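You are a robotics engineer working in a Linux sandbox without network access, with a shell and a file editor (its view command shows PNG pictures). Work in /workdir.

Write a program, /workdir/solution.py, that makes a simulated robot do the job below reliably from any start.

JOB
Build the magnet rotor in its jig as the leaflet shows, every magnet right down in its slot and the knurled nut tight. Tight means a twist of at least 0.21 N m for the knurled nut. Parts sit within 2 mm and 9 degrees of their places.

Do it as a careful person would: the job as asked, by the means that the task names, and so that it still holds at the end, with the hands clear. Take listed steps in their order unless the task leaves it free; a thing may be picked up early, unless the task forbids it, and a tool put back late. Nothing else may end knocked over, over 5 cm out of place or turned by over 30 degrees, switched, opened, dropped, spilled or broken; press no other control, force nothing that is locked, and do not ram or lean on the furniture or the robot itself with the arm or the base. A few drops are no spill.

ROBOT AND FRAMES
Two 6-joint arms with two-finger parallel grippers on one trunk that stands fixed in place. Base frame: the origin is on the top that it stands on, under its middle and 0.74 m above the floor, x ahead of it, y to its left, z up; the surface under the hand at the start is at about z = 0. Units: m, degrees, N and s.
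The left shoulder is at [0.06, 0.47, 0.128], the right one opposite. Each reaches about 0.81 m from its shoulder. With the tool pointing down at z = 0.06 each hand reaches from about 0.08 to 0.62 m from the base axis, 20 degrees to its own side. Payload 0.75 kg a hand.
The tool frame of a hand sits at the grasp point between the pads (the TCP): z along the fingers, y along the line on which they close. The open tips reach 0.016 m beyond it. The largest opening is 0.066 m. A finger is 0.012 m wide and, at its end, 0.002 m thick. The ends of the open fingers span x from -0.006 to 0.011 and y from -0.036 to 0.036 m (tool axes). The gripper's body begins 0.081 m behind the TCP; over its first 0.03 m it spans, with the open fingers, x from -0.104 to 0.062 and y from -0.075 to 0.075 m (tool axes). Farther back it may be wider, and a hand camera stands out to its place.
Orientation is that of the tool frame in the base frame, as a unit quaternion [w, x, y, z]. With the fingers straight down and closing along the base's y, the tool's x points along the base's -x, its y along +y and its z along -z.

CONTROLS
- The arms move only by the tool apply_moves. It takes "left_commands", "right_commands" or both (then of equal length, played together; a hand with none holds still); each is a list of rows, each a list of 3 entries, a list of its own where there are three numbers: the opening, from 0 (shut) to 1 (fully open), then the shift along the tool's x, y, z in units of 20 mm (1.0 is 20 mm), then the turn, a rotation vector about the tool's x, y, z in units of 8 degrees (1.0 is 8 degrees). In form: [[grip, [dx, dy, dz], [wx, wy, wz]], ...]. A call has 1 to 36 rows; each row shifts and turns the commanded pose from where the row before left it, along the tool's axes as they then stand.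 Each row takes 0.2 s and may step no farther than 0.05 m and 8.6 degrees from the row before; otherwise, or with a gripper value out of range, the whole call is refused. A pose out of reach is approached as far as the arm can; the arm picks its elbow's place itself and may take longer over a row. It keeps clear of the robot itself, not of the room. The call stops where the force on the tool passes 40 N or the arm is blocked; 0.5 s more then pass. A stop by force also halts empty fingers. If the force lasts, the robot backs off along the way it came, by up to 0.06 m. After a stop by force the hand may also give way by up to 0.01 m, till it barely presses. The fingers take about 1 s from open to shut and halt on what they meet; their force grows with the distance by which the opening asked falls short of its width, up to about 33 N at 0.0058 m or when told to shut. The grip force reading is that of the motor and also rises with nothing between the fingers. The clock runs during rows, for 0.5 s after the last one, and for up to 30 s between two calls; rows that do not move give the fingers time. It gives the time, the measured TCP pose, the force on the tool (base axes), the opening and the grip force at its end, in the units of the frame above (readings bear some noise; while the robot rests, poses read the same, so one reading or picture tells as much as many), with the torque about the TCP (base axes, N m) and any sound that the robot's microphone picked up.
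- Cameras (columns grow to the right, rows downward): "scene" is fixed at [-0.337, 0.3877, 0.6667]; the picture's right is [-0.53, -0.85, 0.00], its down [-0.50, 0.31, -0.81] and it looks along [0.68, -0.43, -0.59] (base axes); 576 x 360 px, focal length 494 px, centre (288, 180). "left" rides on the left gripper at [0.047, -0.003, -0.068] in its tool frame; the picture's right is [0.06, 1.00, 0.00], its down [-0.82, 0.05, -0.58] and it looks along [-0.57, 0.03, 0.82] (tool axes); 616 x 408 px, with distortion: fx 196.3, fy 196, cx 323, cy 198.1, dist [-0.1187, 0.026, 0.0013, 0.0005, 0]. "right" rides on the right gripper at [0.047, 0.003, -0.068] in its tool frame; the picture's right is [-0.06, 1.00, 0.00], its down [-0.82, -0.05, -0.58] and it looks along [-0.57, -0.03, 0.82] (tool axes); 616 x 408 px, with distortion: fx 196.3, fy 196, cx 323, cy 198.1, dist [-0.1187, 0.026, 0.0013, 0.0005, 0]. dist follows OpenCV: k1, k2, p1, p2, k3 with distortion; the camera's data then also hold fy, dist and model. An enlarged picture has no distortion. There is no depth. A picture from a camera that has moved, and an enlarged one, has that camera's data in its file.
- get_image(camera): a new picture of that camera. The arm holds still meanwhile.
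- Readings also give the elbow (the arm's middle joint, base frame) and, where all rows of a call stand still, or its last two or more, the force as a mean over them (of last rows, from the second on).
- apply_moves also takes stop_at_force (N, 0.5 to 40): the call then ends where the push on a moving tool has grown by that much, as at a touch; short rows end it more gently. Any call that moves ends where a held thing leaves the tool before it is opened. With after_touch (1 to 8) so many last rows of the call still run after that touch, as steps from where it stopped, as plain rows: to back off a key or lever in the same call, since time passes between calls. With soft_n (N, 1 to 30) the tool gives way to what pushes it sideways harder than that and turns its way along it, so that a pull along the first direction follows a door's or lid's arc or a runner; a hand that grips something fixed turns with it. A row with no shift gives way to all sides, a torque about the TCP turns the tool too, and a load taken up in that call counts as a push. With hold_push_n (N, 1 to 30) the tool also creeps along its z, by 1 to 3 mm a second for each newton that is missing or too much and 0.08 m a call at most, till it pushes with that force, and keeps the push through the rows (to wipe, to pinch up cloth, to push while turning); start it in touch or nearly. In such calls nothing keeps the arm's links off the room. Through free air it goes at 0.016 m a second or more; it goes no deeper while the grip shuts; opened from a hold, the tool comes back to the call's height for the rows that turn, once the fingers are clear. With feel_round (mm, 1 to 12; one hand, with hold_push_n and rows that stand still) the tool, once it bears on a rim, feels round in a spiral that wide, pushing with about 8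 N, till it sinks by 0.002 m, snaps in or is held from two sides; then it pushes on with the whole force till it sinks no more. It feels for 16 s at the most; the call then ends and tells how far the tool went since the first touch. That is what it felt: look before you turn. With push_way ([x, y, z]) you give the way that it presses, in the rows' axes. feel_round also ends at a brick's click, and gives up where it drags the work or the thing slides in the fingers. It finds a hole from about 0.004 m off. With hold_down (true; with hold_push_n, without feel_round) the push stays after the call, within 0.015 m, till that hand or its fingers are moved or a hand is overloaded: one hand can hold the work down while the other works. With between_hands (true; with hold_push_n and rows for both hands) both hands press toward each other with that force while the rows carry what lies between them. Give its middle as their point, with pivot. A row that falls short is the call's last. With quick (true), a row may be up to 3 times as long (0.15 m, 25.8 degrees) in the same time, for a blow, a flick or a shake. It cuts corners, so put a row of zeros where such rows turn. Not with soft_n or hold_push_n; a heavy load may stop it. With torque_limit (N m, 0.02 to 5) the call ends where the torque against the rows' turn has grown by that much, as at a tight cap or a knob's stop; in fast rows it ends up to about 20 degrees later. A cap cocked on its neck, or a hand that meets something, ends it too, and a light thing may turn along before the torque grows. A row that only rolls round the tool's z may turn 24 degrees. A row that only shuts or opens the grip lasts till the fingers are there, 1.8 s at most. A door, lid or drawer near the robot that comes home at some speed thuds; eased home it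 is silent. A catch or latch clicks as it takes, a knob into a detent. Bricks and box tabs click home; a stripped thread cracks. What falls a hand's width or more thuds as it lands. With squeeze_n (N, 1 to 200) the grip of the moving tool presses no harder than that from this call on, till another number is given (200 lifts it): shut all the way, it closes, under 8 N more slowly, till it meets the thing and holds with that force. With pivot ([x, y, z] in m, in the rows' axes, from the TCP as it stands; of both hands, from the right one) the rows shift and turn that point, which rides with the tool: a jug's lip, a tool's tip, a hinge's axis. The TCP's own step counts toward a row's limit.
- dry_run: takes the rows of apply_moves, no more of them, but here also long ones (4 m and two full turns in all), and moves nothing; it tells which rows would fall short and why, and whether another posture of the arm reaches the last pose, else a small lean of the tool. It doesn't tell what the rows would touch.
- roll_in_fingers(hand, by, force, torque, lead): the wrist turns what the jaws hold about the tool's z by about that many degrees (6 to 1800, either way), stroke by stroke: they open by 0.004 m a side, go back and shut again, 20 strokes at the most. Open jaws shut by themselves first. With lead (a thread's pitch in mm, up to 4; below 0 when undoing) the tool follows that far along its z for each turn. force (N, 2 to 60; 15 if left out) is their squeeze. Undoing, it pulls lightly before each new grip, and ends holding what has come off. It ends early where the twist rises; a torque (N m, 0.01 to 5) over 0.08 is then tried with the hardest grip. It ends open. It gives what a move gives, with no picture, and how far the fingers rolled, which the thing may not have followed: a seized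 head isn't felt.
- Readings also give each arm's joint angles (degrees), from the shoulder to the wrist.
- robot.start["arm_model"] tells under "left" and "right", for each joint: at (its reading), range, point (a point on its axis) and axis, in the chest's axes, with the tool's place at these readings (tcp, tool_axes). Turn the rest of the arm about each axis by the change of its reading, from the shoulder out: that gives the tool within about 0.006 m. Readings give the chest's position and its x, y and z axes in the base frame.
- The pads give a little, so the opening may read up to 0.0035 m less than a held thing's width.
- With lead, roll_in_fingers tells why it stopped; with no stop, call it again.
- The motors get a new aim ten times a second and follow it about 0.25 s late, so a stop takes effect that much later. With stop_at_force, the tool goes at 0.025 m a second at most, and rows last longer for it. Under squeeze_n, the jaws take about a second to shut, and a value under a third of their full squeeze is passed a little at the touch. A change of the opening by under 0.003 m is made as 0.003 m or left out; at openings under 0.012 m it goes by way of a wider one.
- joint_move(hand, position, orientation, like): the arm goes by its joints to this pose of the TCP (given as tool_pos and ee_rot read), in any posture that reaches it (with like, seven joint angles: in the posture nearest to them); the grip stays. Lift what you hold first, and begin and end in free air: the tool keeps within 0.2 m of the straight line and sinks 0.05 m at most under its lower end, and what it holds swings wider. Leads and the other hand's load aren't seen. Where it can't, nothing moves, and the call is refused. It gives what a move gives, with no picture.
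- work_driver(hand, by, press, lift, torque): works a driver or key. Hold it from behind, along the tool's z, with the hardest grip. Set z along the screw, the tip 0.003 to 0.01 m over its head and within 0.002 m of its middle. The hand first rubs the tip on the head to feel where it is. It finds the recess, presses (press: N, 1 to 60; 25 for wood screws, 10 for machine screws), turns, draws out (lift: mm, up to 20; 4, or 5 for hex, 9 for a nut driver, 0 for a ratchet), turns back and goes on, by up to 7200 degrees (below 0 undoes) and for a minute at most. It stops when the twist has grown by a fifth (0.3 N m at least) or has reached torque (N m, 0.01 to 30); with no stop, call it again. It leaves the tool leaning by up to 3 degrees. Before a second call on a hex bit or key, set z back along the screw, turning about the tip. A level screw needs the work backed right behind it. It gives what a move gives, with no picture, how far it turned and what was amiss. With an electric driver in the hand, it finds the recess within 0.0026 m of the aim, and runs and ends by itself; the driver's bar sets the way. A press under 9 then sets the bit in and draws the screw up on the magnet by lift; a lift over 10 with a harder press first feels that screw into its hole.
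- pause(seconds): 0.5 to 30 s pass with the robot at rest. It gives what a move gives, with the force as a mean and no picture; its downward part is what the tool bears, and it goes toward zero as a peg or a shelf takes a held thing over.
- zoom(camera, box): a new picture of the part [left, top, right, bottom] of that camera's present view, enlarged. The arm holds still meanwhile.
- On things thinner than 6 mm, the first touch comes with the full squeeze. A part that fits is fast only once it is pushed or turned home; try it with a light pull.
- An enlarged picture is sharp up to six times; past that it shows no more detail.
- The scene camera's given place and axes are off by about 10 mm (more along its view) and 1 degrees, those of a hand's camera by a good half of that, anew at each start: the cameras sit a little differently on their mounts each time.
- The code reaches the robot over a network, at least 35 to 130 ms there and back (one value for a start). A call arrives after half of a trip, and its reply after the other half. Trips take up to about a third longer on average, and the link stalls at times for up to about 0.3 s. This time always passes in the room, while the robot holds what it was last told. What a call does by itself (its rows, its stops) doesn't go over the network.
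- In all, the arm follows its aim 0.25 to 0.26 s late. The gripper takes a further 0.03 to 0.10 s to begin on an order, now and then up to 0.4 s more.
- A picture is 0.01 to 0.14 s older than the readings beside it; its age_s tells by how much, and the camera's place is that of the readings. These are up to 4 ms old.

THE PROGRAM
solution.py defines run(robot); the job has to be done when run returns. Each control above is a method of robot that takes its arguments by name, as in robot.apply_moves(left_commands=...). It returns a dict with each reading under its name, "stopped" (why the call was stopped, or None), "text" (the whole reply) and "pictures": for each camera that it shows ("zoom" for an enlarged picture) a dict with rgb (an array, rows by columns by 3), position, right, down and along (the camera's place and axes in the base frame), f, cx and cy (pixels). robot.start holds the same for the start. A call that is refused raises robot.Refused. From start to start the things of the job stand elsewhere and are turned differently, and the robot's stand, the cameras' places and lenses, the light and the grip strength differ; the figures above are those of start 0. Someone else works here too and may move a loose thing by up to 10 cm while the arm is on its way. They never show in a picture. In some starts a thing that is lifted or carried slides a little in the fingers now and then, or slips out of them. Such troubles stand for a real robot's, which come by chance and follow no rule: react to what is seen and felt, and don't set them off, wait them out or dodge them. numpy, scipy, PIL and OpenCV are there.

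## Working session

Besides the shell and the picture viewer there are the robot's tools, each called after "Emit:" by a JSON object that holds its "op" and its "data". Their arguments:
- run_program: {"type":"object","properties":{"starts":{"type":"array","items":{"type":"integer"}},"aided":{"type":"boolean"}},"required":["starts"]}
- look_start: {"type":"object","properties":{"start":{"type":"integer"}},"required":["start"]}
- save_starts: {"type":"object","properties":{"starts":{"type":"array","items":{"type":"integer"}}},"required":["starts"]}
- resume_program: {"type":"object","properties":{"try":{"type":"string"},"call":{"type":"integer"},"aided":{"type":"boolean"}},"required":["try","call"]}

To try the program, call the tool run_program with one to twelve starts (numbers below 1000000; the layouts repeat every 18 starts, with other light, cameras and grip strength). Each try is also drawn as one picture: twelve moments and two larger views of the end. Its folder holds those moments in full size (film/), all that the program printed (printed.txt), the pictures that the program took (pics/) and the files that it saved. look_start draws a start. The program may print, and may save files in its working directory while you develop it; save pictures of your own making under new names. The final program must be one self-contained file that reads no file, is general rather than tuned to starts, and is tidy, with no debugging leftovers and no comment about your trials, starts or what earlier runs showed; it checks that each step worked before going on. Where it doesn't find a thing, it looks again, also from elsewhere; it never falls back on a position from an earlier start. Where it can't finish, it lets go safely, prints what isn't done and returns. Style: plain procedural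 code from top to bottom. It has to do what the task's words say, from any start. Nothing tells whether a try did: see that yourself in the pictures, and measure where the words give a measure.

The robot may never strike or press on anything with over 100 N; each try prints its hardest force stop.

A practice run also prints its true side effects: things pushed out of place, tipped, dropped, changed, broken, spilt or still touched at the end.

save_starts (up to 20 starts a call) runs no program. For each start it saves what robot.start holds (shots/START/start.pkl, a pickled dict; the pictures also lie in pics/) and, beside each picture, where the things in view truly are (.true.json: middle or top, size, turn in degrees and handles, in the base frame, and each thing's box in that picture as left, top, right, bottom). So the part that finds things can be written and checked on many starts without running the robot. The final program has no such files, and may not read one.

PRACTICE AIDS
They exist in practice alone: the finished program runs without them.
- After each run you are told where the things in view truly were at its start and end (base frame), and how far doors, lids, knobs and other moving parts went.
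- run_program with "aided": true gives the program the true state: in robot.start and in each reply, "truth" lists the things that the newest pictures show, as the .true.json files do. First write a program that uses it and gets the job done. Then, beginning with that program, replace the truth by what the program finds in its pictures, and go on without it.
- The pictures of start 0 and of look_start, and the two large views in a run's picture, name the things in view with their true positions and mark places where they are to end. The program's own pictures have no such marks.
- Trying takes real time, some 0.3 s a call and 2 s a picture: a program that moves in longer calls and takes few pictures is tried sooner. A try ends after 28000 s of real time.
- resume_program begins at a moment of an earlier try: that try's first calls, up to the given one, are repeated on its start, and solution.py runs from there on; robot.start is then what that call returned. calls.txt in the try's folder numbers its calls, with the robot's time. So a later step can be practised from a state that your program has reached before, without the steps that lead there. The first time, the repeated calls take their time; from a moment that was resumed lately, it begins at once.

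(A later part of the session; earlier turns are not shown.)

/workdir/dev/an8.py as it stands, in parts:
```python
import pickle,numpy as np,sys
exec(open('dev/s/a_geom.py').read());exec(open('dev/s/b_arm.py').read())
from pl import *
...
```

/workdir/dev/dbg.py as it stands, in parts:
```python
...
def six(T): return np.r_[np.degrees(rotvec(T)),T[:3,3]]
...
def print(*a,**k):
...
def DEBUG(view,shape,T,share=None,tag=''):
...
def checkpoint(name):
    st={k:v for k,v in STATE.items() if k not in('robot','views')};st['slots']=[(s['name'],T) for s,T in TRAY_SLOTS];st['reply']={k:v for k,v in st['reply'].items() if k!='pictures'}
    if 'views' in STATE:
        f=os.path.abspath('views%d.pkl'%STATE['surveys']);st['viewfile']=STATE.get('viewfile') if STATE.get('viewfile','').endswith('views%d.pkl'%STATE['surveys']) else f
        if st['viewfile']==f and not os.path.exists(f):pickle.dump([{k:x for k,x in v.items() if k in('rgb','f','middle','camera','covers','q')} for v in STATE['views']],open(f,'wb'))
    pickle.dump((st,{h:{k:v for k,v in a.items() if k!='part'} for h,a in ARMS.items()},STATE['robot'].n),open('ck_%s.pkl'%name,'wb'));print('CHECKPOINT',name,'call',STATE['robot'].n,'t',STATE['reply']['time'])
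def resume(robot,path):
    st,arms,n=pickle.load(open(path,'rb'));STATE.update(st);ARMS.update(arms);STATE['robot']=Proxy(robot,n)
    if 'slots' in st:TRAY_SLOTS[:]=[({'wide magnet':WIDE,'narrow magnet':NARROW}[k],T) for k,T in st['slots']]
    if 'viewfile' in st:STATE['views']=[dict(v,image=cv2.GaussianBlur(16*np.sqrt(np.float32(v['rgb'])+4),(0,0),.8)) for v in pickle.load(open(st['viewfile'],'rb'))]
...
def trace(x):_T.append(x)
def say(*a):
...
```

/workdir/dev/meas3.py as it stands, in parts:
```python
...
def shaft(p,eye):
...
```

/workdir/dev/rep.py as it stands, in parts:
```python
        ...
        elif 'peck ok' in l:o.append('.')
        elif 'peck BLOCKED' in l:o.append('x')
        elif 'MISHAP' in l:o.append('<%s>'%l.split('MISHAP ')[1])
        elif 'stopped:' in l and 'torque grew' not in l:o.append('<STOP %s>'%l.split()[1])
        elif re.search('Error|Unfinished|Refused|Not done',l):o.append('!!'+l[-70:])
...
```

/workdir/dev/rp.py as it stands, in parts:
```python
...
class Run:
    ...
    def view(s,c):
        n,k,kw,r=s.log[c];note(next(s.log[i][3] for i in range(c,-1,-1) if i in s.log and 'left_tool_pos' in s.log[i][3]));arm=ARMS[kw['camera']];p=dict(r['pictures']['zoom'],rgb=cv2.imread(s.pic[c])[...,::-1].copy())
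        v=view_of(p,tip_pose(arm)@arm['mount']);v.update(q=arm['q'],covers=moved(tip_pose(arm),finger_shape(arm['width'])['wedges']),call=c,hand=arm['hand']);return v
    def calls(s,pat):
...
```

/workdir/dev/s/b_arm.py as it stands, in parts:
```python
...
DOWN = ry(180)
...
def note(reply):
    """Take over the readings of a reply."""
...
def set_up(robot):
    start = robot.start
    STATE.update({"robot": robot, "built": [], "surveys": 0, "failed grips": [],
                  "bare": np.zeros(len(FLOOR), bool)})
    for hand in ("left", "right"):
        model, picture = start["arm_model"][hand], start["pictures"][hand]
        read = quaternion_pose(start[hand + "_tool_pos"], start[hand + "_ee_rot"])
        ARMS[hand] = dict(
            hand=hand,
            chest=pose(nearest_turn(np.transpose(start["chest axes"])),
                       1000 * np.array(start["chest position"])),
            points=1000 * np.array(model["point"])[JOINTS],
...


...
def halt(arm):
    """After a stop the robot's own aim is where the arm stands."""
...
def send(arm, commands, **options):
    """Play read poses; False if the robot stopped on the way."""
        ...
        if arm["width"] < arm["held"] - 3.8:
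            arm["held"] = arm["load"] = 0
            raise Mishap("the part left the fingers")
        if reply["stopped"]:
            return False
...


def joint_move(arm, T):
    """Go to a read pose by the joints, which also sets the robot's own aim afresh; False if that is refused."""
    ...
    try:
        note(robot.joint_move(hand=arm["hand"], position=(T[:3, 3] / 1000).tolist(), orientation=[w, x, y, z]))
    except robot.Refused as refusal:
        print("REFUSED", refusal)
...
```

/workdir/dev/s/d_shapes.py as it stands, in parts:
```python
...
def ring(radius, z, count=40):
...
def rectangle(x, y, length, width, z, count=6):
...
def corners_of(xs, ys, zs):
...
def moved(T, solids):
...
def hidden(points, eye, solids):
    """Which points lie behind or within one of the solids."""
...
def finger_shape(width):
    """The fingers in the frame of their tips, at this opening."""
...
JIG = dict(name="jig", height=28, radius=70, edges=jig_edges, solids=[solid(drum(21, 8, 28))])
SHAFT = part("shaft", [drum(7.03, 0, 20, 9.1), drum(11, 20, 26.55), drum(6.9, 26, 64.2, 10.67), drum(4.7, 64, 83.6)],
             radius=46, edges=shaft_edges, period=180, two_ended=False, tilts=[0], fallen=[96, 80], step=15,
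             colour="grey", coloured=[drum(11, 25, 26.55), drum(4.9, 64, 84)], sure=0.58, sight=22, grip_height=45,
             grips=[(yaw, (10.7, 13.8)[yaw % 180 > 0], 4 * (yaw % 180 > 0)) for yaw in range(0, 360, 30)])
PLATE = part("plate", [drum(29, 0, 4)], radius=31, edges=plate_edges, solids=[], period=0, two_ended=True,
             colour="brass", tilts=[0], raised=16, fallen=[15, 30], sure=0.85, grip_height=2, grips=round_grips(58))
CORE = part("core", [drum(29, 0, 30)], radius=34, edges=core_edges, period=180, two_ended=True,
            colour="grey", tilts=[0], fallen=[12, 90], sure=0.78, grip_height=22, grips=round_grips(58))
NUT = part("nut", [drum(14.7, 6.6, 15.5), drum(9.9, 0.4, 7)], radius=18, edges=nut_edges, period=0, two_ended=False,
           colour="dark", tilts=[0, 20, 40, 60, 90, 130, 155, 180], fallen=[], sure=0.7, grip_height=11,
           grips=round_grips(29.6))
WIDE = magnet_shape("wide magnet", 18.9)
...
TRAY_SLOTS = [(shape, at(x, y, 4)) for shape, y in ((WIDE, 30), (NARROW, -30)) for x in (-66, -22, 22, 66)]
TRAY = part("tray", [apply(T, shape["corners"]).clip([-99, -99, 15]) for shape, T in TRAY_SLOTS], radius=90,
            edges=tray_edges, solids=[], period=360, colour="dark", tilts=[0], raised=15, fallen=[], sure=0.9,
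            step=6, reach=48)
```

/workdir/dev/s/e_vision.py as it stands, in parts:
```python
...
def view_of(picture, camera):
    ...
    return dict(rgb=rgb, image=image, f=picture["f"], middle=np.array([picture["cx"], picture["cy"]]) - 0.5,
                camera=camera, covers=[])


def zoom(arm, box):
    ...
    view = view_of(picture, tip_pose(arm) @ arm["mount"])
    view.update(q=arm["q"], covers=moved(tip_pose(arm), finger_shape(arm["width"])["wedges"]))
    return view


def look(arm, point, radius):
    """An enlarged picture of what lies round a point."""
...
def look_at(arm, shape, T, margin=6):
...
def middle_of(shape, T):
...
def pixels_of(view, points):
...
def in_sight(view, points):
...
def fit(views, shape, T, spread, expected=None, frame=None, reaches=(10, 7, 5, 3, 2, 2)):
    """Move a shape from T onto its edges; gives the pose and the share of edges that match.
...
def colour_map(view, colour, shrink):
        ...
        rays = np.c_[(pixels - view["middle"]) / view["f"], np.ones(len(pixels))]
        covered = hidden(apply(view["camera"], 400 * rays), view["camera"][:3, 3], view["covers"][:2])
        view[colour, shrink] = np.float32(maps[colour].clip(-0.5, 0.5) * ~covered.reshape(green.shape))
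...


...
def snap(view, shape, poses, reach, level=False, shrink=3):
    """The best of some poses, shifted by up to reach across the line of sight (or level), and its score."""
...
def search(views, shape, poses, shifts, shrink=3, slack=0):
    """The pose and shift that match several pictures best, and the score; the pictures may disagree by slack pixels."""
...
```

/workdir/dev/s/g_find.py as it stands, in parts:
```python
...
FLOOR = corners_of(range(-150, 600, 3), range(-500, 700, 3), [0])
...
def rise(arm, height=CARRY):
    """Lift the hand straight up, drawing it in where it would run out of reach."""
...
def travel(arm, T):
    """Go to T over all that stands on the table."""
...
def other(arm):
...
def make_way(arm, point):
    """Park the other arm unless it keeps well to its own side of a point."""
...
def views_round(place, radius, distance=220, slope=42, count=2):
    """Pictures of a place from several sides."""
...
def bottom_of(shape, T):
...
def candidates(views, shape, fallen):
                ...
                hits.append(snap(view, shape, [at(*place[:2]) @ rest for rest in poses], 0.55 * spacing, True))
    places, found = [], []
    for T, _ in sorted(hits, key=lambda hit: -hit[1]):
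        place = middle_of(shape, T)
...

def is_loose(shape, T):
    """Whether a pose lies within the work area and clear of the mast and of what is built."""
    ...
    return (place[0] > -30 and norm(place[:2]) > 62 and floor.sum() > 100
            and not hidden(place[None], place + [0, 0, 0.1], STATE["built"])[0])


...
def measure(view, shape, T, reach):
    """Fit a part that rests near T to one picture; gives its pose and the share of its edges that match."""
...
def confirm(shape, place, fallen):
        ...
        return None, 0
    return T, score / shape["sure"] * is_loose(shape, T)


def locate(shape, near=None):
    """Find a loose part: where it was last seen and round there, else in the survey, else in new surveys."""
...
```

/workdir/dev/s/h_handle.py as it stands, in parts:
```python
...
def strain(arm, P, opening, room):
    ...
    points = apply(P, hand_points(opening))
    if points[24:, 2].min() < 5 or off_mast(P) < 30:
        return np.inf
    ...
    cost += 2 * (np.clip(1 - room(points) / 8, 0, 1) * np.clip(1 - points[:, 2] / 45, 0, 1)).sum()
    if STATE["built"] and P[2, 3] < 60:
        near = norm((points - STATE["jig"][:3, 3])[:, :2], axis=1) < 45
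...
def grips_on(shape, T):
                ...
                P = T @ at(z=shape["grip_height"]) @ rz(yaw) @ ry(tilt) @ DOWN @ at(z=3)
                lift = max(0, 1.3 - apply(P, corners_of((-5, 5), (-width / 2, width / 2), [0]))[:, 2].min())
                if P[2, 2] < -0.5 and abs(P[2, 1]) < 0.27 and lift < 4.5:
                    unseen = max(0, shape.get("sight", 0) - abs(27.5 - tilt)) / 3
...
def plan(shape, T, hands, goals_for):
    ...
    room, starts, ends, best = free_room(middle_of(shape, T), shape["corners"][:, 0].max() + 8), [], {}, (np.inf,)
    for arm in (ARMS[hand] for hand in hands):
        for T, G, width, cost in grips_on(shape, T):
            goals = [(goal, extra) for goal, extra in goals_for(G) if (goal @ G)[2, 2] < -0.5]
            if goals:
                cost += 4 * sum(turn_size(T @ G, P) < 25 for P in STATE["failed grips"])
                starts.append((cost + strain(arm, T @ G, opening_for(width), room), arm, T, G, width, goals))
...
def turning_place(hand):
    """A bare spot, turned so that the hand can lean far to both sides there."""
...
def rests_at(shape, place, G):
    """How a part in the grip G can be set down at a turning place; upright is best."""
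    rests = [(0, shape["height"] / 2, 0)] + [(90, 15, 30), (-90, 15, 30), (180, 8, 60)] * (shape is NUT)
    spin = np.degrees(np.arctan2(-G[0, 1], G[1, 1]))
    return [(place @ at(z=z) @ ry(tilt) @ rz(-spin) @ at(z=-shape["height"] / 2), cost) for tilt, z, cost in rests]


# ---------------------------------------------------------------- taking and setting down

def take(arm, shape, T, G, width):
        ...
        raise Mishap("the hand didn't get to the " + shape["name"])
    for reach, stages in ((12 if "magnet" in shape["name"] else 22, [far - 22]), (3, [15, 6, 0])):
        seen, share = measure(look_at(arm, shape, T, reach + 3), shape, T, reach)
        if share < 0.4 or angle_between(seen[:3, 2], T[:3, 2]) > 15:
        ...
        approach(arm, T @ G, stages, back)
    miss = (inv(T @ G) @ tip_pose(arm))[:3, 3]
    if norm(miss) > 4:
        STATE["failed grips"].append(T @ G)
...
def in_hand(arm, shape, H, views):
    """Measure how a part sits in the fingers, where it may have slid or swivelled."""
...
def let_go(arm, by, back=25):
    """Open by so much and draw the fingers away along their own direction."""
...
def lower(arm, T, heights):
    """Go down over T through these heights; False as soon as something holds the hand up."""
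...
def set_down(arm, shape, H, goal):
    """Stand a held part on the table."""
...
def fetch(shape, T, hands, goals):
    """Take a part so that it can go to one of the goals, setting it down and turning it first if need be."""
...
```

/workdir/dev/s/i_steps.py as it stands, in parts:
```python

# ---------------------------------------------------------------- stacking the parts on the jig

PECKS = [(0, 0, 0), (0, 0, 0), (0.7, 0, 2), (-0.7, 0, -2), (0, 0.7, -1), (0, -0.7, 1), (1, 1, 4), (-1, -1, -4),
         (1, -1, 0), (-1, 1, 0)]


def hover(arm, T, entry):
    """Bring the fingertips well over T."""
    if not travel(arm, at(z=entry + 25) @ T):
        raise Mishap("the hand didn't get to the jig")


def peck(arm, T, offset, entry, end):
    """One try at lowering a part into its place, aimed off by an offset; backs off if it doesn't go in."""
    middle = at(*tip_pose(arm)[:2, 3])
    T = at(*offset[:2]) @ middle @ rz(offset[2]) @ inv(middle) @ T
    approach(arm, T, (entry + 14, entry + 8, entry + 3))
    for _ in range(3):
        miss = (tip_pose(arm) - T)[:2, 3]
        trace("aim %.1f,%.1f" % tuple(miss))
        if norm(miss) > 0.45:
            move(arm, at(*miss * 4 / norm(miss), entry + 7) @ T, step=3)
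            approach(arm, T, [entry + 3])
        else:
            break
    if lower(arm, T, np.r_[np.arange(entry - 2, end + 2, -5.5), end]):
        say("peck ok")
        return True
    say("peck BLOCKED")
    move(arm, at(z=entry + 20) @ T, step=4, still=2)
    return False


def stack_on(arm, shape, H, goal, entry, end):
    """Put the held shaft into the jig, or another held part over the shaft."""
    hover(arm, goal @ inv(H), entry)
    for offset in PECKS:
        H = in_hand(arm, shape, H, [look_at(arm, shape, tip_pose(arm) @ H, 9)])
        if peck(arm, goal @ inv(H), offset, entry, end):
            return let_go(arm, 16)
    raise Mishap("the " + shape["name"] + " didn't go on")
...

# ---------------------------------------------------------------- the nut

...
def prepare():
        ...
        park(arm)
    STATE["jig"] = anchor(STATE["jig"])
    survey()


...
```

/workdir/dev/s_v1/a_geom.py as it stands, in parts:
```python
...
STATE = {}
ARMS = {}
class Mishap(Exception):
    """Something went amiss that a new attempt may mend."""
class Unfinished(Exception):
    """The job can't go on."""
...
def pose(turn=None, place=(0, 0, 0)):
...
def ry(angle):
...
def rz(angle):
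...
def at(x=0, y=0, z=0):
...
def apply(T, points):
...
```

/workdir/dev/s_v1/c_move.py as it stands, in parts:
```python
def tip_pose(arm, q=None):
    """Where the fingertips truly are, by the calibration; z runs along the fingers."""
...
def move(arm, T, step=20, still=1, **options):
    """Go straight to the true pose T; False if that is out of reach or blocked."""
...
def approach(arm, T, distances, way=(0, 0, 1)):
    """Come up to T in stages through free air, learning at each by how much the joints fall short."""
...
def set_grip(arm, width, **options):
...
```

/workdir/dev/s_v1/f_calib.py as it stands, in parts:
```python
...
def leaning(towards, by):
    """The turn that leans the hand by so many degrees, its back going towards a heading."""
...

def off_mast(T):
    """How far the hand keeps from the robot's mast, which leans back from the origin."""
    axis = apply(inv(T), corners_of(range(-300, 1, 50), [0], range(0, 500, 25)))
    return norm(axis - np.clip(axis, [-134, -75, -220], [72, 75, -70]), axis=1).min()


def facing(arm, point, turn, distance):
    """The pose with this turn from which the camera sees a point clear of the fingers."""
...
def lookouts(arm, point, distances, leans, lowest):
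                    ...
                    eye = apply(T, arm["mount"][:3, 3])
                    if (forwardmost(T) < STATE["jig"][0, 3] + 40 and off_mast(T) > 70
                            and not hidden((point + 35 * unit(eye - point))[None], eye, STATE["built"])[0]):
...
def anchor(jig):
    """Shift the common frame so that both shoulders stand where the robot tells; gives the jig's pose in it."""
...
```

```bash
cd /workdir/dev; python - <<'EOF'
def sub(p,*pairs):
    s=open(p).read()
    for a,b in zip(pairs[::2],pairs[1::2]):
        assert a in s,(p,a)
        s=s.replace(a,b)
    open(p,'w').write(s)
open('ed.py','w').write('''def sub(p,*pairs):
    p='/workdir/dev/s/'+p;s=open(p).read()
    for a,b in zip(pairs[::2],pairs[1::2]):
        assert a in s,(p,a)
        s=s.replace(a,b)
    open(p,'w').write(s)
''')
sub('s/b_arm.py','''    STATE.update({"robot": robot, "built": [], "surveys": 0, "failed grips": [],
                  "bare": np.zeros(len(FLOOR), bool)})''','''    STATE.update({"robot": robot, "built": [], "waiting": [], "surveys": 0, "bare": np.zeros(len(FLOOR), bool)})''',
'''            arm["held"] = arm["load"] = 0
''','''            arm["held"] = arm["load"] = 0
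            STATE["last seen"] = at(*tip_pose(arm)[:2, 3])
''',
'''        note(robot.joint_move(hand=arm["hand"], position=(T[:3, 3] / 1000).tolist(), orientation=[w, x, y, z]))
''','''        note(robot.joint_move(hand=arm["hand"], position=(T[:3, 3] / 1000).tolist(), orientation=[w, x, y, z],
                              like=list(STATE["reply"][arm["hand"] + "_joint angles"])))
''')
sub('s/e_vision.py','camera=camera, covers=[])','camera=camera, covers=[], fingers=[])',
'''    view.update(q=arm["q"], covers=moved(tip_pose(arm), finger_shape(arm["width"])["wedges"]))
    return view
''','''    return with_fingers(dict(view, q=arm["q"]), arm)


def with_fingers(view, arm):
    """A picture in which what lies behind an arm's fingers counts as covered."""
    wedges = moved(tip_pose(arm), finger_shape(arm["width"])["wedges"])
    return dict(view, covers=view["covers"] + wedges, fingers=view["fingers"] + wedges)
''','view["covers"][:2])','view["fingers"])')
sub('s/f_calib.py','''def off_mast(T):
    """How far the hand keeps from the robot's mast, which leans back from the origin."""
    axis = apply(inv(T), corners_of(range(-300, 1, 50), [0], range(0, 500, 25)))
    return norm(axis - np.clip(axis, [-134, -75, -220], [72, 75, -70]), axis=1).min()
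''','''def off_body(arm, T):
    """How far the hand keeps from the arm's own foot and from the mast, which leans back from the origin."""
    mast = apply(inv(T), corners_of(range(-300, 1, 50), [0], range(0, 500, 25)))
    foot = apply(inv(T), [*apply(arm["chest"], arm["points"][0])[:2], 15])
    return min(norm(mast - np.clip(mast, [-134, -75, -220], [72, 75, -70]), axis=1).min(),
               norm(foot - np.clip(foot, [-17, -50, -240], [13, 50, -30])) - 105)
''','off_mast(T) > 70','off_body(arm, T) > 70')
sub('s/g_find.py','''            and not hidden(place[None], place + [0, 0, 0.1], STATE["built"])[0])''',
'''            and not hidden(place[None], place + [0, 0, 0.1], STATE["built"])[0]
            and all(norm(place - middle_of(WIDE, slot)) > 9 for slot in STATE["waiting"]))''',
'''    return T, score / shape["sure"] * is_loose(shape, T)
''','''    for level in (0, shape["raised"]):
        T = at(z=(level - bottom_of(shape, T)) * (abs(level - bottom_of(shape, T)) < 3.5)) @ T
    return T, score / shape["sure"] * is_loose(shape, T)
''')
sub('s/h_handle.py','off_mast(P)','off_body(arm, P)','if STATE["built"] and P[2, 3] < 60:','if len(STATE["built"]) > 1 and P[2, 3] < 60:',
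'''    found = []
    for T in [T] + [T @''','''    found, floor = [], min(3, bottom_of(shape, T))
    for T in [T] + [T @''','lift = max(0, 1.3 - apply','lift = max(0, floor + 1 - apply','abs(P[2, 1]) < 0.27','abs(P[2, 1]) < 0.5',
'''    for arm in (ARMS[hand] for hand in hands):
''','''    for rank, arm in enumerate(ARMS[hand] for hand in hands):
''','cost += 4 * sum(','cost += 2 * rank + 4 * sum(',
'''    rests = [(0, shape["height"] / 2, 0)] + [(90, 15, 30), (-90, 15, 30), (180, 8, 60)] * (shape is NUT)
    spin = np.degrees(np.arctan2(-G[0, 1], G[1, 1]))
    return [(place @ at(z=z) @ ry(tilt) @ rz(-spin) @ at(z=-shape["height"] / 2), cost) for tilt, z, cost in rests]
''','''    spin = np.degrees(np.arctan2(-G[0, 1], G[1, 1]))
    rests = [(ry(tilt) @ rz(-spin) @ at(z=-shape["height"] / 2), abs(tilt) / 3)
             for tilt in ((0, 90, -90, 180) if shape["colour"] == "dark" else (0,))]
    return [(place @ at(z=-bottom_of(shape, T)) @ T, cost) for T, cost in rests]
''',
'''    for reach, stages in ((12 if "magnet" in shape["name"] else 22, [far - 22]), (3, [15, 6, 0])):
''','''    for reach, stages in ((12 if "width" in shape else 22, [far - 22]), (3, [15, 6, 0])):
''',
'''    miss = (inv(T @ G) @ tip_pose(arm))[:3, 3]
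''','''    if norm((tip_pose(arm) - T @ G)[:3, 3]) > 2.5:
        approach(arm, T @ G, [15, 6, 0], back)
    miss = (inv(T @ G) @ tip_pose(arm))[:3, 3]
''')
s=open('s/i_steps.py').read()
i=s.index('# ---------------------------------------------------------------- the nut')
new='''

# ---------------------------------------------------------------- stacking the parts on the jig

TRIAL_TURNS = (0, 0, 1.5, -1.5, 0, 3, -3, 0)


def hover(arm, T, height):
    """Bring the fingertips so high over T."""
    if arm["halted"] or norm((tip_pose(arm) - at(z=height) @ T)[:3, 3]) > 12:
        if not travel(arm, at(z=height) @ T):
            raise Mishap("the hand didn't get to the jig")


def post_watch(arm):
    """Put a hand's camera where it sees the jig from the side, with what the other hand holds over it."""
    point, side = apply(STATE["jig"], [0, 0, 105]), 1 if arm["hand"] == "left" else -1
    for towards, lean in ((120, 55), (110, 45), (135, 45), (95, 55), (100, 35), (75, 50)):
        T = facing(arm, point, leaning(side * towards, lean) @ rz(side * towards) @ DOWN, 240)
        if norm((tip_pose(arm) - T)[:3, 3]) < 10 or off_body(arm, T) > 40 and travel(arm, T):
            return
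    raise Unfinished("the " + arm["hand"] + " hand can't get a view of the jig")


def look_across(arm):
    """The watching hand's picture of what this hand holds over the jig."""
    return with_fingers(look(other(arm), apply(STATE["jig"], [0, 0, 100]), 62), arm)


def feel_round(arm):
    """Press the held part lightly on the rim that holds it up and let the robot feel round for the hole."""
    send(arm, [arm["command"]] * 10, hold_push_n=6, feel_round=3, push_way=(-tip_pose(arm)[2, :3]).tolist())
    halt(arm)


def insert(arm, T, turn, entry, end):
    """One try at lowering the fingertips from the height entry over T to end; backs off if the part doesn't go in."""
    T = at(*T[:2, 3]) @ rz(turn) @ at(*-T[:2, 3]) @ T
    for _ in range(3):
        approach(arm, T, (entry + 14, entry + 8, entry + 3))
        trace("aim %.1f,%.1f" % tuple((tip_pose(arm) - T)[:2, 3]))
        if norm((tip_pose(arm) - T)[:2, 3]) < 0.8:
            break
    lower(arm, T, np.r_[np.arange(entry - 2, end + 2, -5.5), end])
    heights = [np.inf, tip_pose(arm)[2, 3] - T[2, 3]]
    while max(end, 0) + 2.8 < heights[-1] < heights[-2] - 3:
        feel_round(arm)
        heights.append(tip_pose(arm)[2, 3] - T[2, 3])
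        say("felt", (tip_pose(arm) - T)[:3, 3])
    if heights[-1] <= max(end, 0) + 2.8:
        say("peck ok")
        return True
    say("peck BLOCKED")
    move(arm, at(z=entry + 25) @ T, step=4, still=2)
    return False


def stack_on(arm, shape, H, goal, entry, end):
    """Put the held shaft into the jig, or another held part over the shaft."""
    if shape is SHAFT:
        post_watch(other(arm))
    else:
        make_way(arm, goal[:3, 3])
    for turn in TRIAL_TURNS:
        hover(arm, goal @ inv(H), entry + 25)
        views = [look_at(arm, shape, tip_pose(arm) @ H, 9)]
        H = in_hand(arm, shape, H, views + [look_across(arm)] if shape is SHAFT else views)
        if insert(arm, goal @ inv(H), turn, entry, end):
            return let_go(arm, 16)
    raise Mishap("the " + shape["name"] + " didn't go on")


def on_jig(shape, seat):
    """A part's pose if it is on the jig, at whatever height it hangs there."""
    views = views_round(middle_of(shape, seat) + [0, 0, 10], shape["radius"] + 22)
    if not views:
        raise Unfinished("no hand can get a view of the jig")
    for view in views:
        view["covers"] += STATE["built"]
    poses = [seat @ rz(yaw) for yaw in range(0, max(shape["period"], 1), 6)]
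    T, score = search(views, shape, poses, corners_of((-1, 0, 1), (-1, 0, 1), np.arange(-1, 58, 0.5)), slack=1)
    T, share = fit(views, shape, T, [3, 3, 5, 2, 2, 3], reaches=(7, 5, 3, 2, 2))
    for view in views:
        DEBUG(view, shape, T, share, "_onjig")
    say("on jig", shape["name"], "score %.2f share %.2f" % (score, share), six(inv(seat) @ T))
    return T if share > 0.35 and score > 0.6 * shape["sure"] else None


def clear_hands():
    """Set down whatever is held and lift both hands clear."""
    for arm in ARMS.values():
        if arm["held"]:
            shape, H = arm["part"]
            try:
                set_down(arm, shape, H, rests_at(shape, turning_place(arm["hand"]), inv(H))[0][0])
            except Mishap as mishap:
                print("MISHAP", mishap)
        if not arm["held"]:
            set_grip(arm, arm["width"] + 12)
        rise(arm)


def stack(shape, height, entry, end):
    """Fetch a part and seat it at this height on the jig."""
    seat = STATE["jig"] @ at(z=height)
    goals = [seat @ rz(yaw) for yaw in range(0, 360, shape["period"] or 15)]
    T = locate(shape)
    for _ in range(6):
        try:
            arm, H, goal = fetch(shape, T, ["left", "right"], goals)
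            stack_on(arm, shape, H, goal, entry, end)
        except Mishap as mishap:
            print("MISHAP", mishap)
            clear_hands()
        T = on_jig(shape, seat)
        if T is not None and T[2, 3] - height < 1.5 + 2 * (shape is not PLATE):
            return STATE["built"].extend(moved(seat, shape["solids"]))
        if T is None:
            T = locate(shape, STATE["last seen"])
    raise Unfinished("the " + shape["name"] + " isn't in its place")


# ---------------------------------------------------------------- the magnets

def core_in(view):
    """The core's pose as one picture shows it."""
    view["covers"] += moved(STATE["jig"] @ at(z=8), SHAFT["solids"])
    T = snap(view, CORE, [STATE["core"] @ rz(yaw) for yaw in (-6, -4, -2, 0, 2, 4, 6)], 5, True)[0]
    T, share = fit([view], CORE, T, [0.3, 0.3, 5, 3, 3, 0.7], reaches=(7, 5, 3, 2, 2))
    DEBUG(view, CORE, T, share)
    trace("core %.2f %.1f,%.1f,%.1f,%.1f" % (share, *six(inv(STATE["core"]) @ T)[2:]))
    if share < 0.35:
        raise Mishap("the core isn't to be seen")
    return T


def sight_magnet(arm, shape, H):
    """Measure the held magnet and the core with both hand cameras; gives the grip and the core's pose."""
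    own, across = look_at(arm, shape, tip_pose(arm) @ H, 9), look_across(arm)
    core = core_in(look_at(arm, CORE, STATE["core"], 2))
    across["camera"] = core @ inv(core_in(across)) @ across["camera"]
    return in_hand(arm, shape, H, [own, across]), core


def shades(view, points):
    """How light the points in sight are, in blue, which reflections of brass lack."""
    x, y = np.int32(np.round(pixels_of(view, points[in_sight(view, points)]))).T
    return np.float32(view["rgb"][y, x, 2])


def slot_state(shape, slot):
    """Whether a slot is filled, and whether something dark stands out over the core's face round it."""
    inside, beside = [], []
    for arm in ARMS.values():
        view = look_at(arm, CORE, STATE["core"] @ at(z=15), 8)
        core = core_in(view)
        face = np.median(shades(view, apply(core, ring(27, 30)[:, :3])))
        inside.extend(shades(view, apply(core @ slot, corners_of((-4, -2, 0, 2, 4), (-0.7, 0.7), [30]))) / face)
        around = shades(view, apply(core @ slot, rectangle(0, 0, shape["width"] + 3, 8, 30, 8)[:, :3])) / face
        beside.append((around < 0.6).sum())
    say("slot %.2f" % np.median(inside), *beside)
    return np.median(inside) > 0.28, min(beside) > 1 or max(beside) > 5


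def put_magnet(arm, shape, H, slot):
    """Put the held magnet into a slot, given in the core's frame; True if it is then seen right down in it."""
    post_watch(other(arm))
    for turn in TRIAL_TURNS:
        hover(arm, STATE["core"] @ slot @ inv(H), 85)
        H, core = sight_magnet(arm, shape, H)
        T, beside_shaft = core @ slot @ inv(H), shape is WIDE and arm["held"] < 6
        if insert(arm, T, turn, 30, (81 if beside_shaft else 75) - T[2, 3]):
            break
    else:
        raise Mishap("the " + shape["name"] + " didn't go into its slot")
    let_go(arm, 4, 15)
    STATE["last seen"] = STATE["jig"]
    hover(arm, T, 85)
    filled, proud = slot_state(shape, slot)
    if proud:
        set_grip(arm, 0)
        top = pose(T[:3, :3], apply(core @ slot, [0, 0, 31.5]))
        approach(arm, top, (40, 30))
        lower(arm, top, np.arange(24, -2, -5))
        hover(arm, T, 85)
        filled, proud = slot_state(shape, slot)
    return filled and not proud


def fill_slot(shape, slot, in_tray):
    """Fetch a magnet from its place in the tray, or from wherever it has got to, and put it into a slot."""
    T, goals = in_tray, [STATE["core"] @ slot @ rz(yaw) for yaw in (0, 180)]
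    for _ in range(6):
        try:
            arm, H, goal = fetch(shape, T, ["right", "left"], goals)
            if put_magnet(arm, shape, H, inv(STATE["core"]) @ goal):
                return
        except Mishap as mishap:
            print("MISHAP", mishap)
            clear_hands()
        shares = [measure(view, shape, in_tray, 5)[1] for view in views_round(middle_of(shape, in_tray), 30)]
        T = in_tray if min(shares, default=0) > 0.5 else locate(shape, STATE["last seen"])
    raise Unfinished("a " + shape["name"] + " isn't in its slot")


def fill_slots(shape, radius):
    """Put four magnets into the slots at this radius."""
    if not STATE["waiting"]:
        tray, STATE["core"] = locate(TRAY), STATE["jig"] @ at(z=39.5)
        STATE["waiting"] = [tray @ T for _, T in TRAY_SLOTS]
    for yaw in (0, 90, 180, 270):
        fill_slot(shape, rz(yaw) @ at(radius) @ rz(90), STATE["waiting"].pop(0))
        checkpoint("m%d_%d" % (radius, yaw))


'''
s=new+s[i:]
s=s.replace('''    STATE["jig"] = anchor(STATE["jig"])
''','''    STATE["jig"] = anchor(STATE["jig"])
    STATE["built"] += moved(STATE["jig"], JIG["solids"])
''')
open('s/i_steps.py','w').write(s)
sub('dbg.py',"'middle','camera','covers','q')","'middle','camera','covers','fingers','q')")
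sub('rp.py',"v.update(q=arm['q'],covers=moved(tip_pose(arm),finger_shape(arm['width'])['wedges']),call=c,hand=arm['hand']);return v","v.update(q=arm['q'],call=c,hand=arm['hand']);return with_fingers(v,arm)","STATE.update(st);","STATE.update(st);STATE.setdefault('waiting',[]);")
sub('rep.py',"        elif 'peck BLOCKED'","        elif ' felt ' in l:o.append('f')\n        elif 'peck BLOCKED'","'torque grew' not in l","'torque grew' not in l and 'it sank and' not in l")
EOF
./rs.sh; grep -n "covers" s/*.py
```

```text
s/e_vision.py:8:                camera=camera, covers=[], fingers=[])
s/e_vision.py:21:    return dict(view, covers=view["covers"] + wedges, fingers=view["fingers"] + wedges)
s/e_vision.py:63:    return in_picture(view, pixels_of(view, points)) & ~hidden(points, view["camera"][:3, 3], view["covers"])
s/e_vision.py:69:    return edges[~hidden(edges[:, :3], eye, shape["solids"] + moved(inv(T), view["covers"]))]
s/e_vision.py:161:    count = len(seen_edges(dict(view, covers=[]), shape, T))
s/f_calib.py:69:    view = dict(views[0], camera=np.eye(4), covers=[], image=np.max([v["image"] for v in views], axis=0))
s/f_calib.py:119:    DEBUG(dict(finger_views[0], camera=np.eye(4), covers=[]), finger_shape(arm["width"]), fingers, share)
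s/g_find.py:206:        view = dict(view, covers=view["covers"] + moved(T, [solid(drum(150, -20, 10.8))]))
s/i_steps.py:79:        view["covers"] += STATE["built"]
s/i_steps.py:127:    view["covers"] += moved(STATE["jig"] @ at(z=8), SHAFT["solids"])
```

Emit:
{"op": "run_program", "data": {"starts": [216,217,218,222,228,231]}}

```text
start 216: the program ran to its end; ended at 259 s after 130 calls; force stops 1, the hardest at 51 N; side effects: pm shaft is still touched; picture: runs/043_start216/film.png
truly, at the start (base frame, m): rotor shaft middle [0.216, -0.08, 0.042], turned -101.0 degrees; brass end plate middle [0.35, 0.309, 0.018], turned -90.0 degrees; brass end plate middle [0.35, 0.221, 0.018], turned -90.0 degrees; slotted rotor core middle [0.436, 0.269, 0.015], turned -115.0 degrees; wide magnet middle [0.343, -0.109, 0.019], turned -90.0 degrees; wide magnet middle [0.343, -0.153, 0.019], turned -90.0 degrees; wide magnet middle [0.343, -0.197, 0.019], turned -90.0 degrees; wide magnet middle [0.343, -0.241, 0.019], turned -90.0 degrees; narrow magnet middle [0.283, -0.109, 0.019], turned -90.0 degrees; narrow magnet middle [0.283, -0.153, 0.019], turned -90.0 degrees; narrow magnet middle [0.283, -0.197, 0.019], turned -90.0 degrees; narrow magnet middle [0.283, -0.241, 0.019], turned -90.0 degrees; knurled nut middle [0.266, 0.314, 0.008], turned 48.0 degrees; leaflet middle [0.552, -0.047, 0.133], turned -74.0 degrees
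truly, at the end (base frame, m): rotor shaft middle [0.234, -0.071, 0.068], turned -104.0 degrees; brass end plate middle [0.35, 0.309, 0.018], turned -90.0 degrees; brass end plate middle [0.35, 0.221, 0.018], turned -90.0 degrees; slotted rotor core middle [0.436, 0.269, 0.015], turned -115.0 degrees; wide magnet middle [0.343, -0.109, 0.019], turned -90.0 degrees; wide magnet middle [0.343, -0.153, 0.019], turned -90.0 degrees; wide magnet middle [0.343, -0.197, 0.019], turned -90.0 degrees; wide magnet middle [0.343, -0.241, 0.019], turned -90.0 degrees; narrow magnet middle [0.283, -0.109, 0.019], turned -90.0 degrees; narrow magnet middle [0.283, -0.153, 0.019], turned -90.0 degrees; narrow magnet middle [0.283, -0.197, 0.019], turned -90.0 degrees; narrow magnet middle [0.283, -0.241, 0.019], turned -90.0 degrees; knurled nut middle [0.266, 0.314, 0.008], turned 48.0 degrees; leaflet middle [0.552, -0.047, 0.133], turned -74.0 degrees
    raise Unfinished("the " + arm["hand"] + " hand can't get a view of the jig")
<run_path>.Unfinished: the right hand can't get a view of the jig

start 217: the program ran to its end; ended at 1421 s after 776 calls; force stops 0; side effects: none; picture: runs/043_start217/film.png
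truly, at the start (base frame, m): rotor shaft middle [0.304, 0.038, 0.042], turned -134.0 degrees; brass end plate middle [0.3, 0.309, 0.018], turned -90.0 degrees; brass end plate middle [0.3, 0.221, 0.018], turned -90.0 degrees; slotted rotor core middle [0.29, 0.423, 0.015], turned 171.0 degrees; wide magnet middle [0.293, -0.109, 0.019], turned -90.0 degrees; wide magnet middle [0.293, -0.153, 0.019], turned -90.0 degrees; wide magnet middle [0.293, -0.197, 0.019], turned -90.0 degrees; wide magnet middle [0.293, -0.241, 0.019], turned -90.0 degrees; narrow magnet middle [0.233, -0.109, 0.019], turned -90.0 degrees; narrow magnet middle [0.233, -0.153, 0.019], turned -90.0 degrees; narrow magnet middle [0.233, -0.197, 0.019], turned -90.0 degrees; narrow magnet middle [0.233, -0.241, 0.019], turned -90.0 degrees; knurled nut middle [0.148, 0.067, 0.008], turned -131.0 degrees; leaflet middle [0.482, 0.055, 0.133], turned -102.0 degrees
truly, at the end (base frame, m): rotor shaft middle [0.235, 0.05, 0.05], turned 88.0 degrees; brass end plate middle [0.235, 0.05, 0.072], turned 174.0 degrees; brass end plate middle [0.235, 0.05, 0.038], turned 85.0 degrees; slotted rotor core middle [0.235, 0.05, 0.055], turned -95.0 degrees; wide magnet middle [0.234, 0.036, 0.055], turned -5.0 degrees; wide magnet middle [0.249, 0.049, 0.055], turned 85.0 degrees; wide magnet middle [0.236, 0.064, 0.055], turned -5.0 degrees; wide magnet middle [0.221, 0.051, 0.055], turned 85.0 degrees; narrow magnet middle [0.233, 0.028, 0.055], turned -5.0 degrees; narrow magnet middle [0.258, 0.048, 0.055], turned -95.0 degrees; narrow magnet middle [0.237, 0.073, 0.055], turned -5.0 degrees; knurled nut middle [0.235, 0.05, 0.082], turned 65.0 degrees
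CHECKPOINT s8 call 774 t 1412.1
[776 1421s] ALL DONE

start 218: the program ran to its end; ended at 1240 s after 647 calls; force stops 0; side effects: none; picture: runs/043_start218/film.png
truly, at the start (base frame, m): rotor shaft middle [0.226, 0.438, 0.042], turned -162.0 degrees; brass end plate middle [0.3, 0.359, 0.018], turned -90.0 degrees; brass end plate middle [0.3, 0.271, 0.018], turned -90.0 degrees; slotted rotor core middle [0.406, 0.368, 0.015], turned 47.0 degrees; wide magnet middle [0.293, -0.059, 0.019], turned -90.0 degrees; wide magnet middle [0.293, -0.103, 0.019], turned -90.0 degrees; wide magnet middle [0.293, -0.147, 0.019], turned -90.0 degrees; wide magnet middle [0.293, -0.191, 0.019], turned -90.0 degrees; narrow magnet middle [0.233, -0.059, 0.019], turned -90.0 degrees; narrow magnet middle [0.233, -0.103, 0.019], turned -90.0 degrees; narrow magnet middle [0.233, -0.147, 0.019], turned -90.0 degrees; narrow magnet middle [0.233, -0.191, 0.019], turned -90.0 degrees; knurled nut middle [0.244, 0.183, 0.008], turned -175.0 degrees; leaflet middle [0.526, 0.037, 0.133], turned -84.0 degrees
truly, at the end (base frame, m): rotor shaft middle [0.235, 0.1, 0.05], turned 88.0 degrees; brass end plate middle [0.235, 0.1, 0.072], turned -75.0 degrees; brass end plate middle [0.235, 0.1, 0.038], turned -106.0 degrees; slotted rotor core middle [0.235, 0.1, 0.055], turned 88.0 degrees; wide magnet middle [0.235, 0.086, 0.055], turned -2.0 degrees; wide magnet middle [0.249, 0.099, 0.055], turned -92.0 degrees; wide magnet middle [0.235, 0.114, 0.055], turned -2.0 degrees; wide magnet middle [0.221, 0.101, 0.055], turned -92.0 degrees; narrow magnet middle [0.234, 0.077, 0.055], turned -2.0 degrees; narrow magnet middle [0.258, 0.099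, 0.055], turned -92.0 degrees; narrow magnet middle [0.236, 0.123, 0.055], turned -3.0 degrees; narrow magnet middle [0.213, 0.101, 0.055], turned -92.0 degrees; knurled nut middle [0.235, 0.1, 0.082], turned 86.0 degrees
CHECKPOINT s8 call 646 t 1234.5
[647 1240s] ALL DONE

start 222: the program ran to its end; ended at 3206 s after 1274 calls; force stops 2, the hardest at 55 N; side effects: none; picture: runs/043_start222/film.png
truly, at the start (base frame, m): rotor shaft middle [0.358, 0.019, 0.042], turned -21.0 degrees; brass end plate middle [0.35, 0.309, 0.018], turned -90.0 degrees; brass end plate middle [0.35, 0.221, 0.018], turned -90.0 degrees; slotted rotor core middle [0.242, 0.447, 0.015], turned -65.0 degrees; wide magnet middle [0.343, -0.109, 0.019], turned -90.0 degrees; wide magnet middle [0.343, -0.153, 0.019], turned -90.0 degrees; wide magnet middle [0.343, -0.197, 0.019], turned -90.0 degrees; wide magnet middle [0.343, -0.241, 0.019], turned -90.0 degrees; narrow magnet middle [0.283, -0.109, 0.019], turned -90.0 degrees; narrow magnet middle [0.283, -0.153, 0.019], turned -90.0 degrees; narrow magnet middle [0.283, -0.197, 0.019], turned -90.0 degrees; narrow magnet middle [0.283, -0.241, 0.019], turned -90.0 degrees; knurled nut middle [0.211, 0.156, 0.015], turned 130.0 degrees; leaflet middle [0.607, -0.035, 0.133], turned -94.0 degrees
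truly, at the end (base frame, m): rotor shaft middle [0.296, 0.02, 0.03], turned -180.0 degrees; brass end plate middle [0.35, 0.309, 0.018], turned -90.0 degrees; brass end plate middle [0.35, 0.221, 0.018], turned -90.0 degrees; slotted rotor core middle [0.242, 0.447, 0.015], turned -65.0 degrees; wide magnet middle [0.343, -0.109, 0.019], turned -90.0 degrees; wide magnet middle [0.343, -0.153, 0.019], turned -90.0 degrees; wide magnet middle [0.343, -0.197, 0.019], turned -90.0 degrees; wide magnet middle [0.343, -0.241, 0.019], turned -90.0 degrees; narrow magnet middle [0.283, -0.109, 0.019], turned -90.0 degrees; narrow magnet middle [0.283, -0.153, 0.019], turned -90.0 degrees; narrow magnet middle [0.283, -0.197, 0.019], turned -90.0 degrees; narrow magnet middle [0.283, -0.241, 0.019], turned -90.0 degrees; knurled nut middle [0.211, 0.156, 0.015], turned 130.0 degrees
    raise Unfinished("the " + shape["name"] + " isn't in its place")
<run_path>.Unfinished: the shaft isn't in its place

start 228: the program ran to its end; ended at 2150 s after 977 calls; force stops 0; side effects: none; picture: runs/043_start228/film.png
truly, at the start (base frame, m): rotor shaft middle [0.143, 0.366, 0.042], turned 66.0 degrees; brass end plate middle [0.3, 0.309, 0.018], turned -90.0 degrees; brass end plate middle [0.3, 0.221, 0.018], turned -90.0 degrees; slotted rotor core middle [0.36, 0.009, 0.015], turned 51.0 degrees; wide magnet middle [0.293, -0.109, 0.019], turned -90.0 degrees; wide magnet middle [0.293, -0.153, 0.019], turned -90.0 degrees; wide magnet middle [0.293, -0.197, 0.019], turned -90.0 degrees; wide magnet middle [0.293, -0.241, 0.019], turned -90.0 degrees; narrow magnet middle [0.233, -0.109, 0.019], turned -90.0 degrees; narrow magnet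 middle [0.233, -0.153, 0.019], turned -90.0 degrees; narrow magnet middle [0.233, -0.197, 0.019], turned -90.0 degrees; narrow magnet middle [0.233, -0.241, 0.019], turned -90.0 degrees; knurled nut middle [0.174, 0.109, 0.008], turned 18.0 degrees; leaflet middle [0.541, 0.079, 0.133], turned -86.0 degrees
truly, at the end (base frame, m): rotor shaft middle [0.14, 0.029, 0.022], turned -65.0 degrees; brass end plate middle [0.14, 0.029, 0.022], turned 155.0 degrees; brass end plate middle [0.144, 0.03, 0.024], turned 123.0 degrees; slotted rotor core middle [0.244, 0.057, 0.043], turned 91.0 degrees; wide magnet middle [0.293, -0.109, 0.019], turned -90.0 degrees; wide magnet middle [0.293, -0.153, 0.019], turned -90.0 degrees; wide magnet middle [0.293, -0.197, 0.019], turned -90.0 degrees; wide magnet middle [0.293, -0.241, 0.019], turned -90.0 degrees; narrow magnet middle [0.233, -0.109, 0.019], turned -90.0 degrees; narrow magnet middle [0.233, -0.153, 0.019], turned -90.0 degrees; narrow magnet middle [0.233, -0.197, 0.019], turned -90.0 degrees; narrow magnet middle [0.233, -0.241, 0.019], turned -90.0 degrees; knurled nut middle [0.174, 0.109, 0.008], turned 18.0 degrees; leaflet middle [0.541, 0.079, 0.133], turned -86.0 degrees
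    raise Unfinished("the " + shape["name"] + " wasn't found")
<run_path>.Unfinished: the core wasn't found

start 231: the program ran to its end; ended at 593 s after 271 calls; force stops 0; side effects: none; picture: runs/043_start231/film.png
truly, at the start (base frame, m): rotor shaft middle [0.053, 0.072, 0.042], turned -52.0 degrees; brass end plate middle [0.25, 0.359, 0.018], turned -90.0 degrees; brass end plate middle [0.25, 0.271, 0.018], turned -90.0 degrees; slotted rotor core middle [0.205, 0.483, 0.015], turned 97.0 degrees; wide magnet middle [0.243, -0.059, 0.019], turned -90.0 degrees; wide magnet middle [0.243, -0.103, 0.019], turned -90.0 degrees; wide magnet middle [0.243, -0.147, 0.019], turned -90.0 degrees; wide magnet middle [0.243, -0.191, 0.019], turned -90.0 degrees; narrow magnet middle [0.183, -0.059, 0.019], turned -90.0 degrees; narrow magnet middle [0.183, -0.103, 0.019], turned -90.0 degrees; narrow magnet middle [0.183, -0.147, 0.019], turned -90.0 degrees; narrow magnet middle [0.183, -0.191, 0.019], turned -90.0 degrees; leaflet middle [0.472, 0.18, 0.133], turned -94.0 degrees
truly, at the end (base frame, m): rotor shaft middle [0.274, 0.0, 0.009], turned 139.0 degrees; brass end plate middle [0.25, 0.359, 0.018], turned -90.0 degrees; brass end plate middle [0.25, 0.271, 0.018], turned -90.0 degrees; slotted rotor core middle [0.205, 0.483, 0.015], turned 97.0 degrees; wide magnet middle [0.243, -0.059, 0.019], turned -90.0 degrees; wide magnet middle [0.243, -0.103, 0.019], turned -90.0 degrees; wide magnet middle [0.243, -0.147, 0.019], turned -90.0 degrees; wide magnet middle [0.243, -0.191, 0.019], turned -90.0 degrees; narrow magnet middle [0.183, -0.059, 0.019], turned -90.0 degrees; narrow magnet middle [0.183, -0.103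, 0.019], turned -90.0 degrees; narrow magnet middle [0.183, -0.147, 0.019], turned -90.0 degrees; narrow magnet middle [0.183, -0.191, 0.019], turned -90.0 degrees; knurled nut middle [0.063, 0.151, 0.008], turned 106.0 degrees; leaflet middle [0.472, 0.18, 0.133], turned -94.0 degrees
    raise Unfinished("the " + shape["name"] + " isn't in its place")
<run_path>.Unfinished: the shaft isn't in its place
```

```bash
cd /workdir/dev; python rep.py 043 | cut -c1-700; for n in 216 222; do echo == $n; sed -n 4,34p /workdir/runs/043_start$n/out.txt | cut -c1-230; done
```

```text
043_start216 |findin|shaft<STOP 118>!!Unfinished("the " + arm["hand"] + " hand can't get a view of the jig")!!<run_path>.Unfinished: the right hand can't get a view of the jig
043_start217 |findin|shaft.|lowerp.|core.|widema....|narrow....|upperp.|nut.|tighte[776 1421s] ALL DONE
043_start218 |findin|shaftff.|lowerp.|core<the core isn't where it was>.|widema....|narrow..ff..|upperp.|nut.|tighte[647 1240s] ALL DONE
043_start222 |findin|shaftfff.<STOP 328><STOP 329><the fingers didn't get round the shaft><the shaft isn't where it was><the shaft isn't where it was><the shaft isn't where it was><the shaft isn't where it was>!!    raise Unfinished("the " + shape["name"] + " isn't in its place")!!<run_path>.Unfinished: the shaft isn't in its place
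043_start228 |findin|shaftfxfxfxfxfxff.|lowerp.fxf.|coreffxffxfxfffxfxfffxfffx.!!    raise Unfinished("the " + shape["name"] + " wasn't found")!!<run_path>.Unfinished: the core wasn't found
043_start231 |findin|shaftff.<the fingers didn't get round the shaft><the fingers didn't get round the shaft><the fingers didn't get round the shaft>T<the fingers didn't get round the shaft>T<the fingers missed the shaft>!!    raise Unfinished("the " + shape["name"] + " isn't in its place")!!<run_path>.Unfinished: the shaft isn't in its place
== 216
CHECKPOINT s0 call 99 t 189.7
[99 190s] ===== the shaft cpu 19
[99 190s] candidates shaft 0.82(216,-80,39 t0) 0.45(309,98,39 t0) 0.39(409,124,39 t0) 0.37(529,-162,42 t0) 0.33(260,319,39 t0)
[104 212s] confirm shaft [215.52 -80.58  42.18] tilt 0 score 0.93 share 0.77
[104 212s] plan shaft left True cost 0.5 w 10.7 [-13.61 -10.62 -103.47 215.33 -81.33  42.10] [-11.69 -11.82 -88.81 282.65  48.91  50.10]
[116 238s] shut [ -0.63   0.58  -0.16] w 9.8
  [call 118 apply_moves stopped: stopped in row 18 (right hand): the force on the tool passed its limit at 51 N (the readings are from after the stop) (hand on the other arm); the commanded pose is now the measured one]
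REFUSED it found no way there; nothing moved
REFUSED it found no way there; nothing moved
REFUSED it found no way there; nothing moved
Traceback (most recent call last):
  File "solution.py", line 1669, in run
    step(*arguments);checkpoint('s%d'%i)
    ~~~~^^^^^^^^^^^^
  File "solution.py", line 1423, in stack
    stack_on(arm, shape, H, goal, entry, end)
    ~~~~~~~~^^^^^^^^^^^^^^^^^^^^^^^^^^^^^^^^^
  File "solution.py", line 1373, in stack_on
    post_watch(other(arm))
    ~~~~~~~~~~^^^^^^^^^^^^
  File "solution.py", line 1334, in post_watch
    raise Unfinished("the " + arm["hand"] + " hand can't get a view of the jig")
<run_path>.Unfinished: the right hand can't get a view of the jig

== 222
CHECKPOINT s0 call 100 t 178.6
[100 179s] ===== the shaft cpu 19
[100 179s] candidates shaft 0.66(363,22,45 t0) 0.47(288,-149,39 t0) 0.42(232,464,43 t0) 0.40(235,464,43 t0) 0.38(217,157,39 t0)
[104 197s] confirm shaft [363.65  21.57  41.43] tilt 0 score 0.90 share 0.64
[104 197s] plan shaft right True cost 2.7 w 10.7 [  9.68 -12.85  73.65 363.86  22.32  42.10] [ 11.81 -11.75  89.72 290.91  53.64  50.10]
[116 221s] shut [ -0.00  -1.05  -0.07] w 13.0
[123 234s] in hand shaft 0.72 [ -0.68   0.07  -3.25  -0.38  -0.01  -1.47]
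     aim 0.8,-0.1 aim 0.5,-0.1 18:0.8,0.4,2.1 12:1.7,3.8,6.5
[132 262s] felt [  3.41   3.14  10.86]
[133 278s] felt [  4.99   3.04   6.45]
  [call 134 apply_moves stopped: stopped in row 10 (right hand): it sank and bears again, or is held from two sides; the commanded pose is now the measured one]
[134 288s] felt [  4.64  -4.56  -1.65]
[134 288s] peck ok
[143 304s] on jig shaft score 0.07 share 0.25 [  0.00   3.61  15.46  -1.18   1.04  21.21]
[148 316s] confirm shaft [341.89  10.98  16.27] tilt 106 score 0.10 share 0.15
[154 331s] candidates shaft 0.45(547,-186,30 t95) 0.44(258,40,11 t80) 0.44(259,64,11 t80) 0.41(323,64,6 t95) 0.39(530,-161,35 t80)
[159 362s] confirm shaft [525.22 -163.58  46.34] tilt 0 score 0.28 share 0.22
[165 384s] confirm shaft [257.93  40.22   5.39] tilt 86 score 0.57 share 0.44
[203 452s] candidates shaft 0.50(258,64,6 t95) 0.45(287,7,6 t95) 0.45(258,42,11 t80) 0.42(322,39,11 t80) 0.41(323,65,6 t95)
[207 494s] confirm shaft [257.89  65.44   7.53] tilt 87 score 0.48 share 0.43
[211 504s] confirm shaft [284.25   7.34   6.88] tilt 65 score 0.35 share 0.27
[215 514s] confirm shaft [257.14  40.63   7.56] tilt 86 score 0.51 share 0.38
[252 572s] candidates shaft 0.52(258,43,6 t95) 0.49(257,44,11 t80) 0.48(565,-238,32 t80) 0.43(216,159,39 t0) 0.43(228,458,58 t0)
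[256 614s] confirm shaft [258.69  41.90   6.40] tilt 86 score 0.45 share 0.35
[260 628s] confirm shaft [256.78  41.77   6.24] tilt 87 score 0.55 share 0.47
[265 647s] confirm shaft [222.00 183.37  20.00] tilt 77 score 0.32 share 0.35
[301 702s] candidates shaft 0.45(258,64,6 t95) 0.45(260,42,6 t95) 0.43(235,464,43 t0) 0.43(323,41,11 t80) 0.43(290,100,13 t95)
[305 743s] confirm shaft [256.34  64.18   3.66] tilt 86 score 0.51 share 0.58
[309 754s] confirm shaft [259.39  40.97   5.56] tilt 84 score 0.45 share 0.35
[313 766s] confirm shaft [250.26 446.01  27.49] tilt 72 score 0.28 share 0.28
[317 780s] confirm shaft [319.96  40.90  18.20] tilt 73 score 0.37 share 0.33
```

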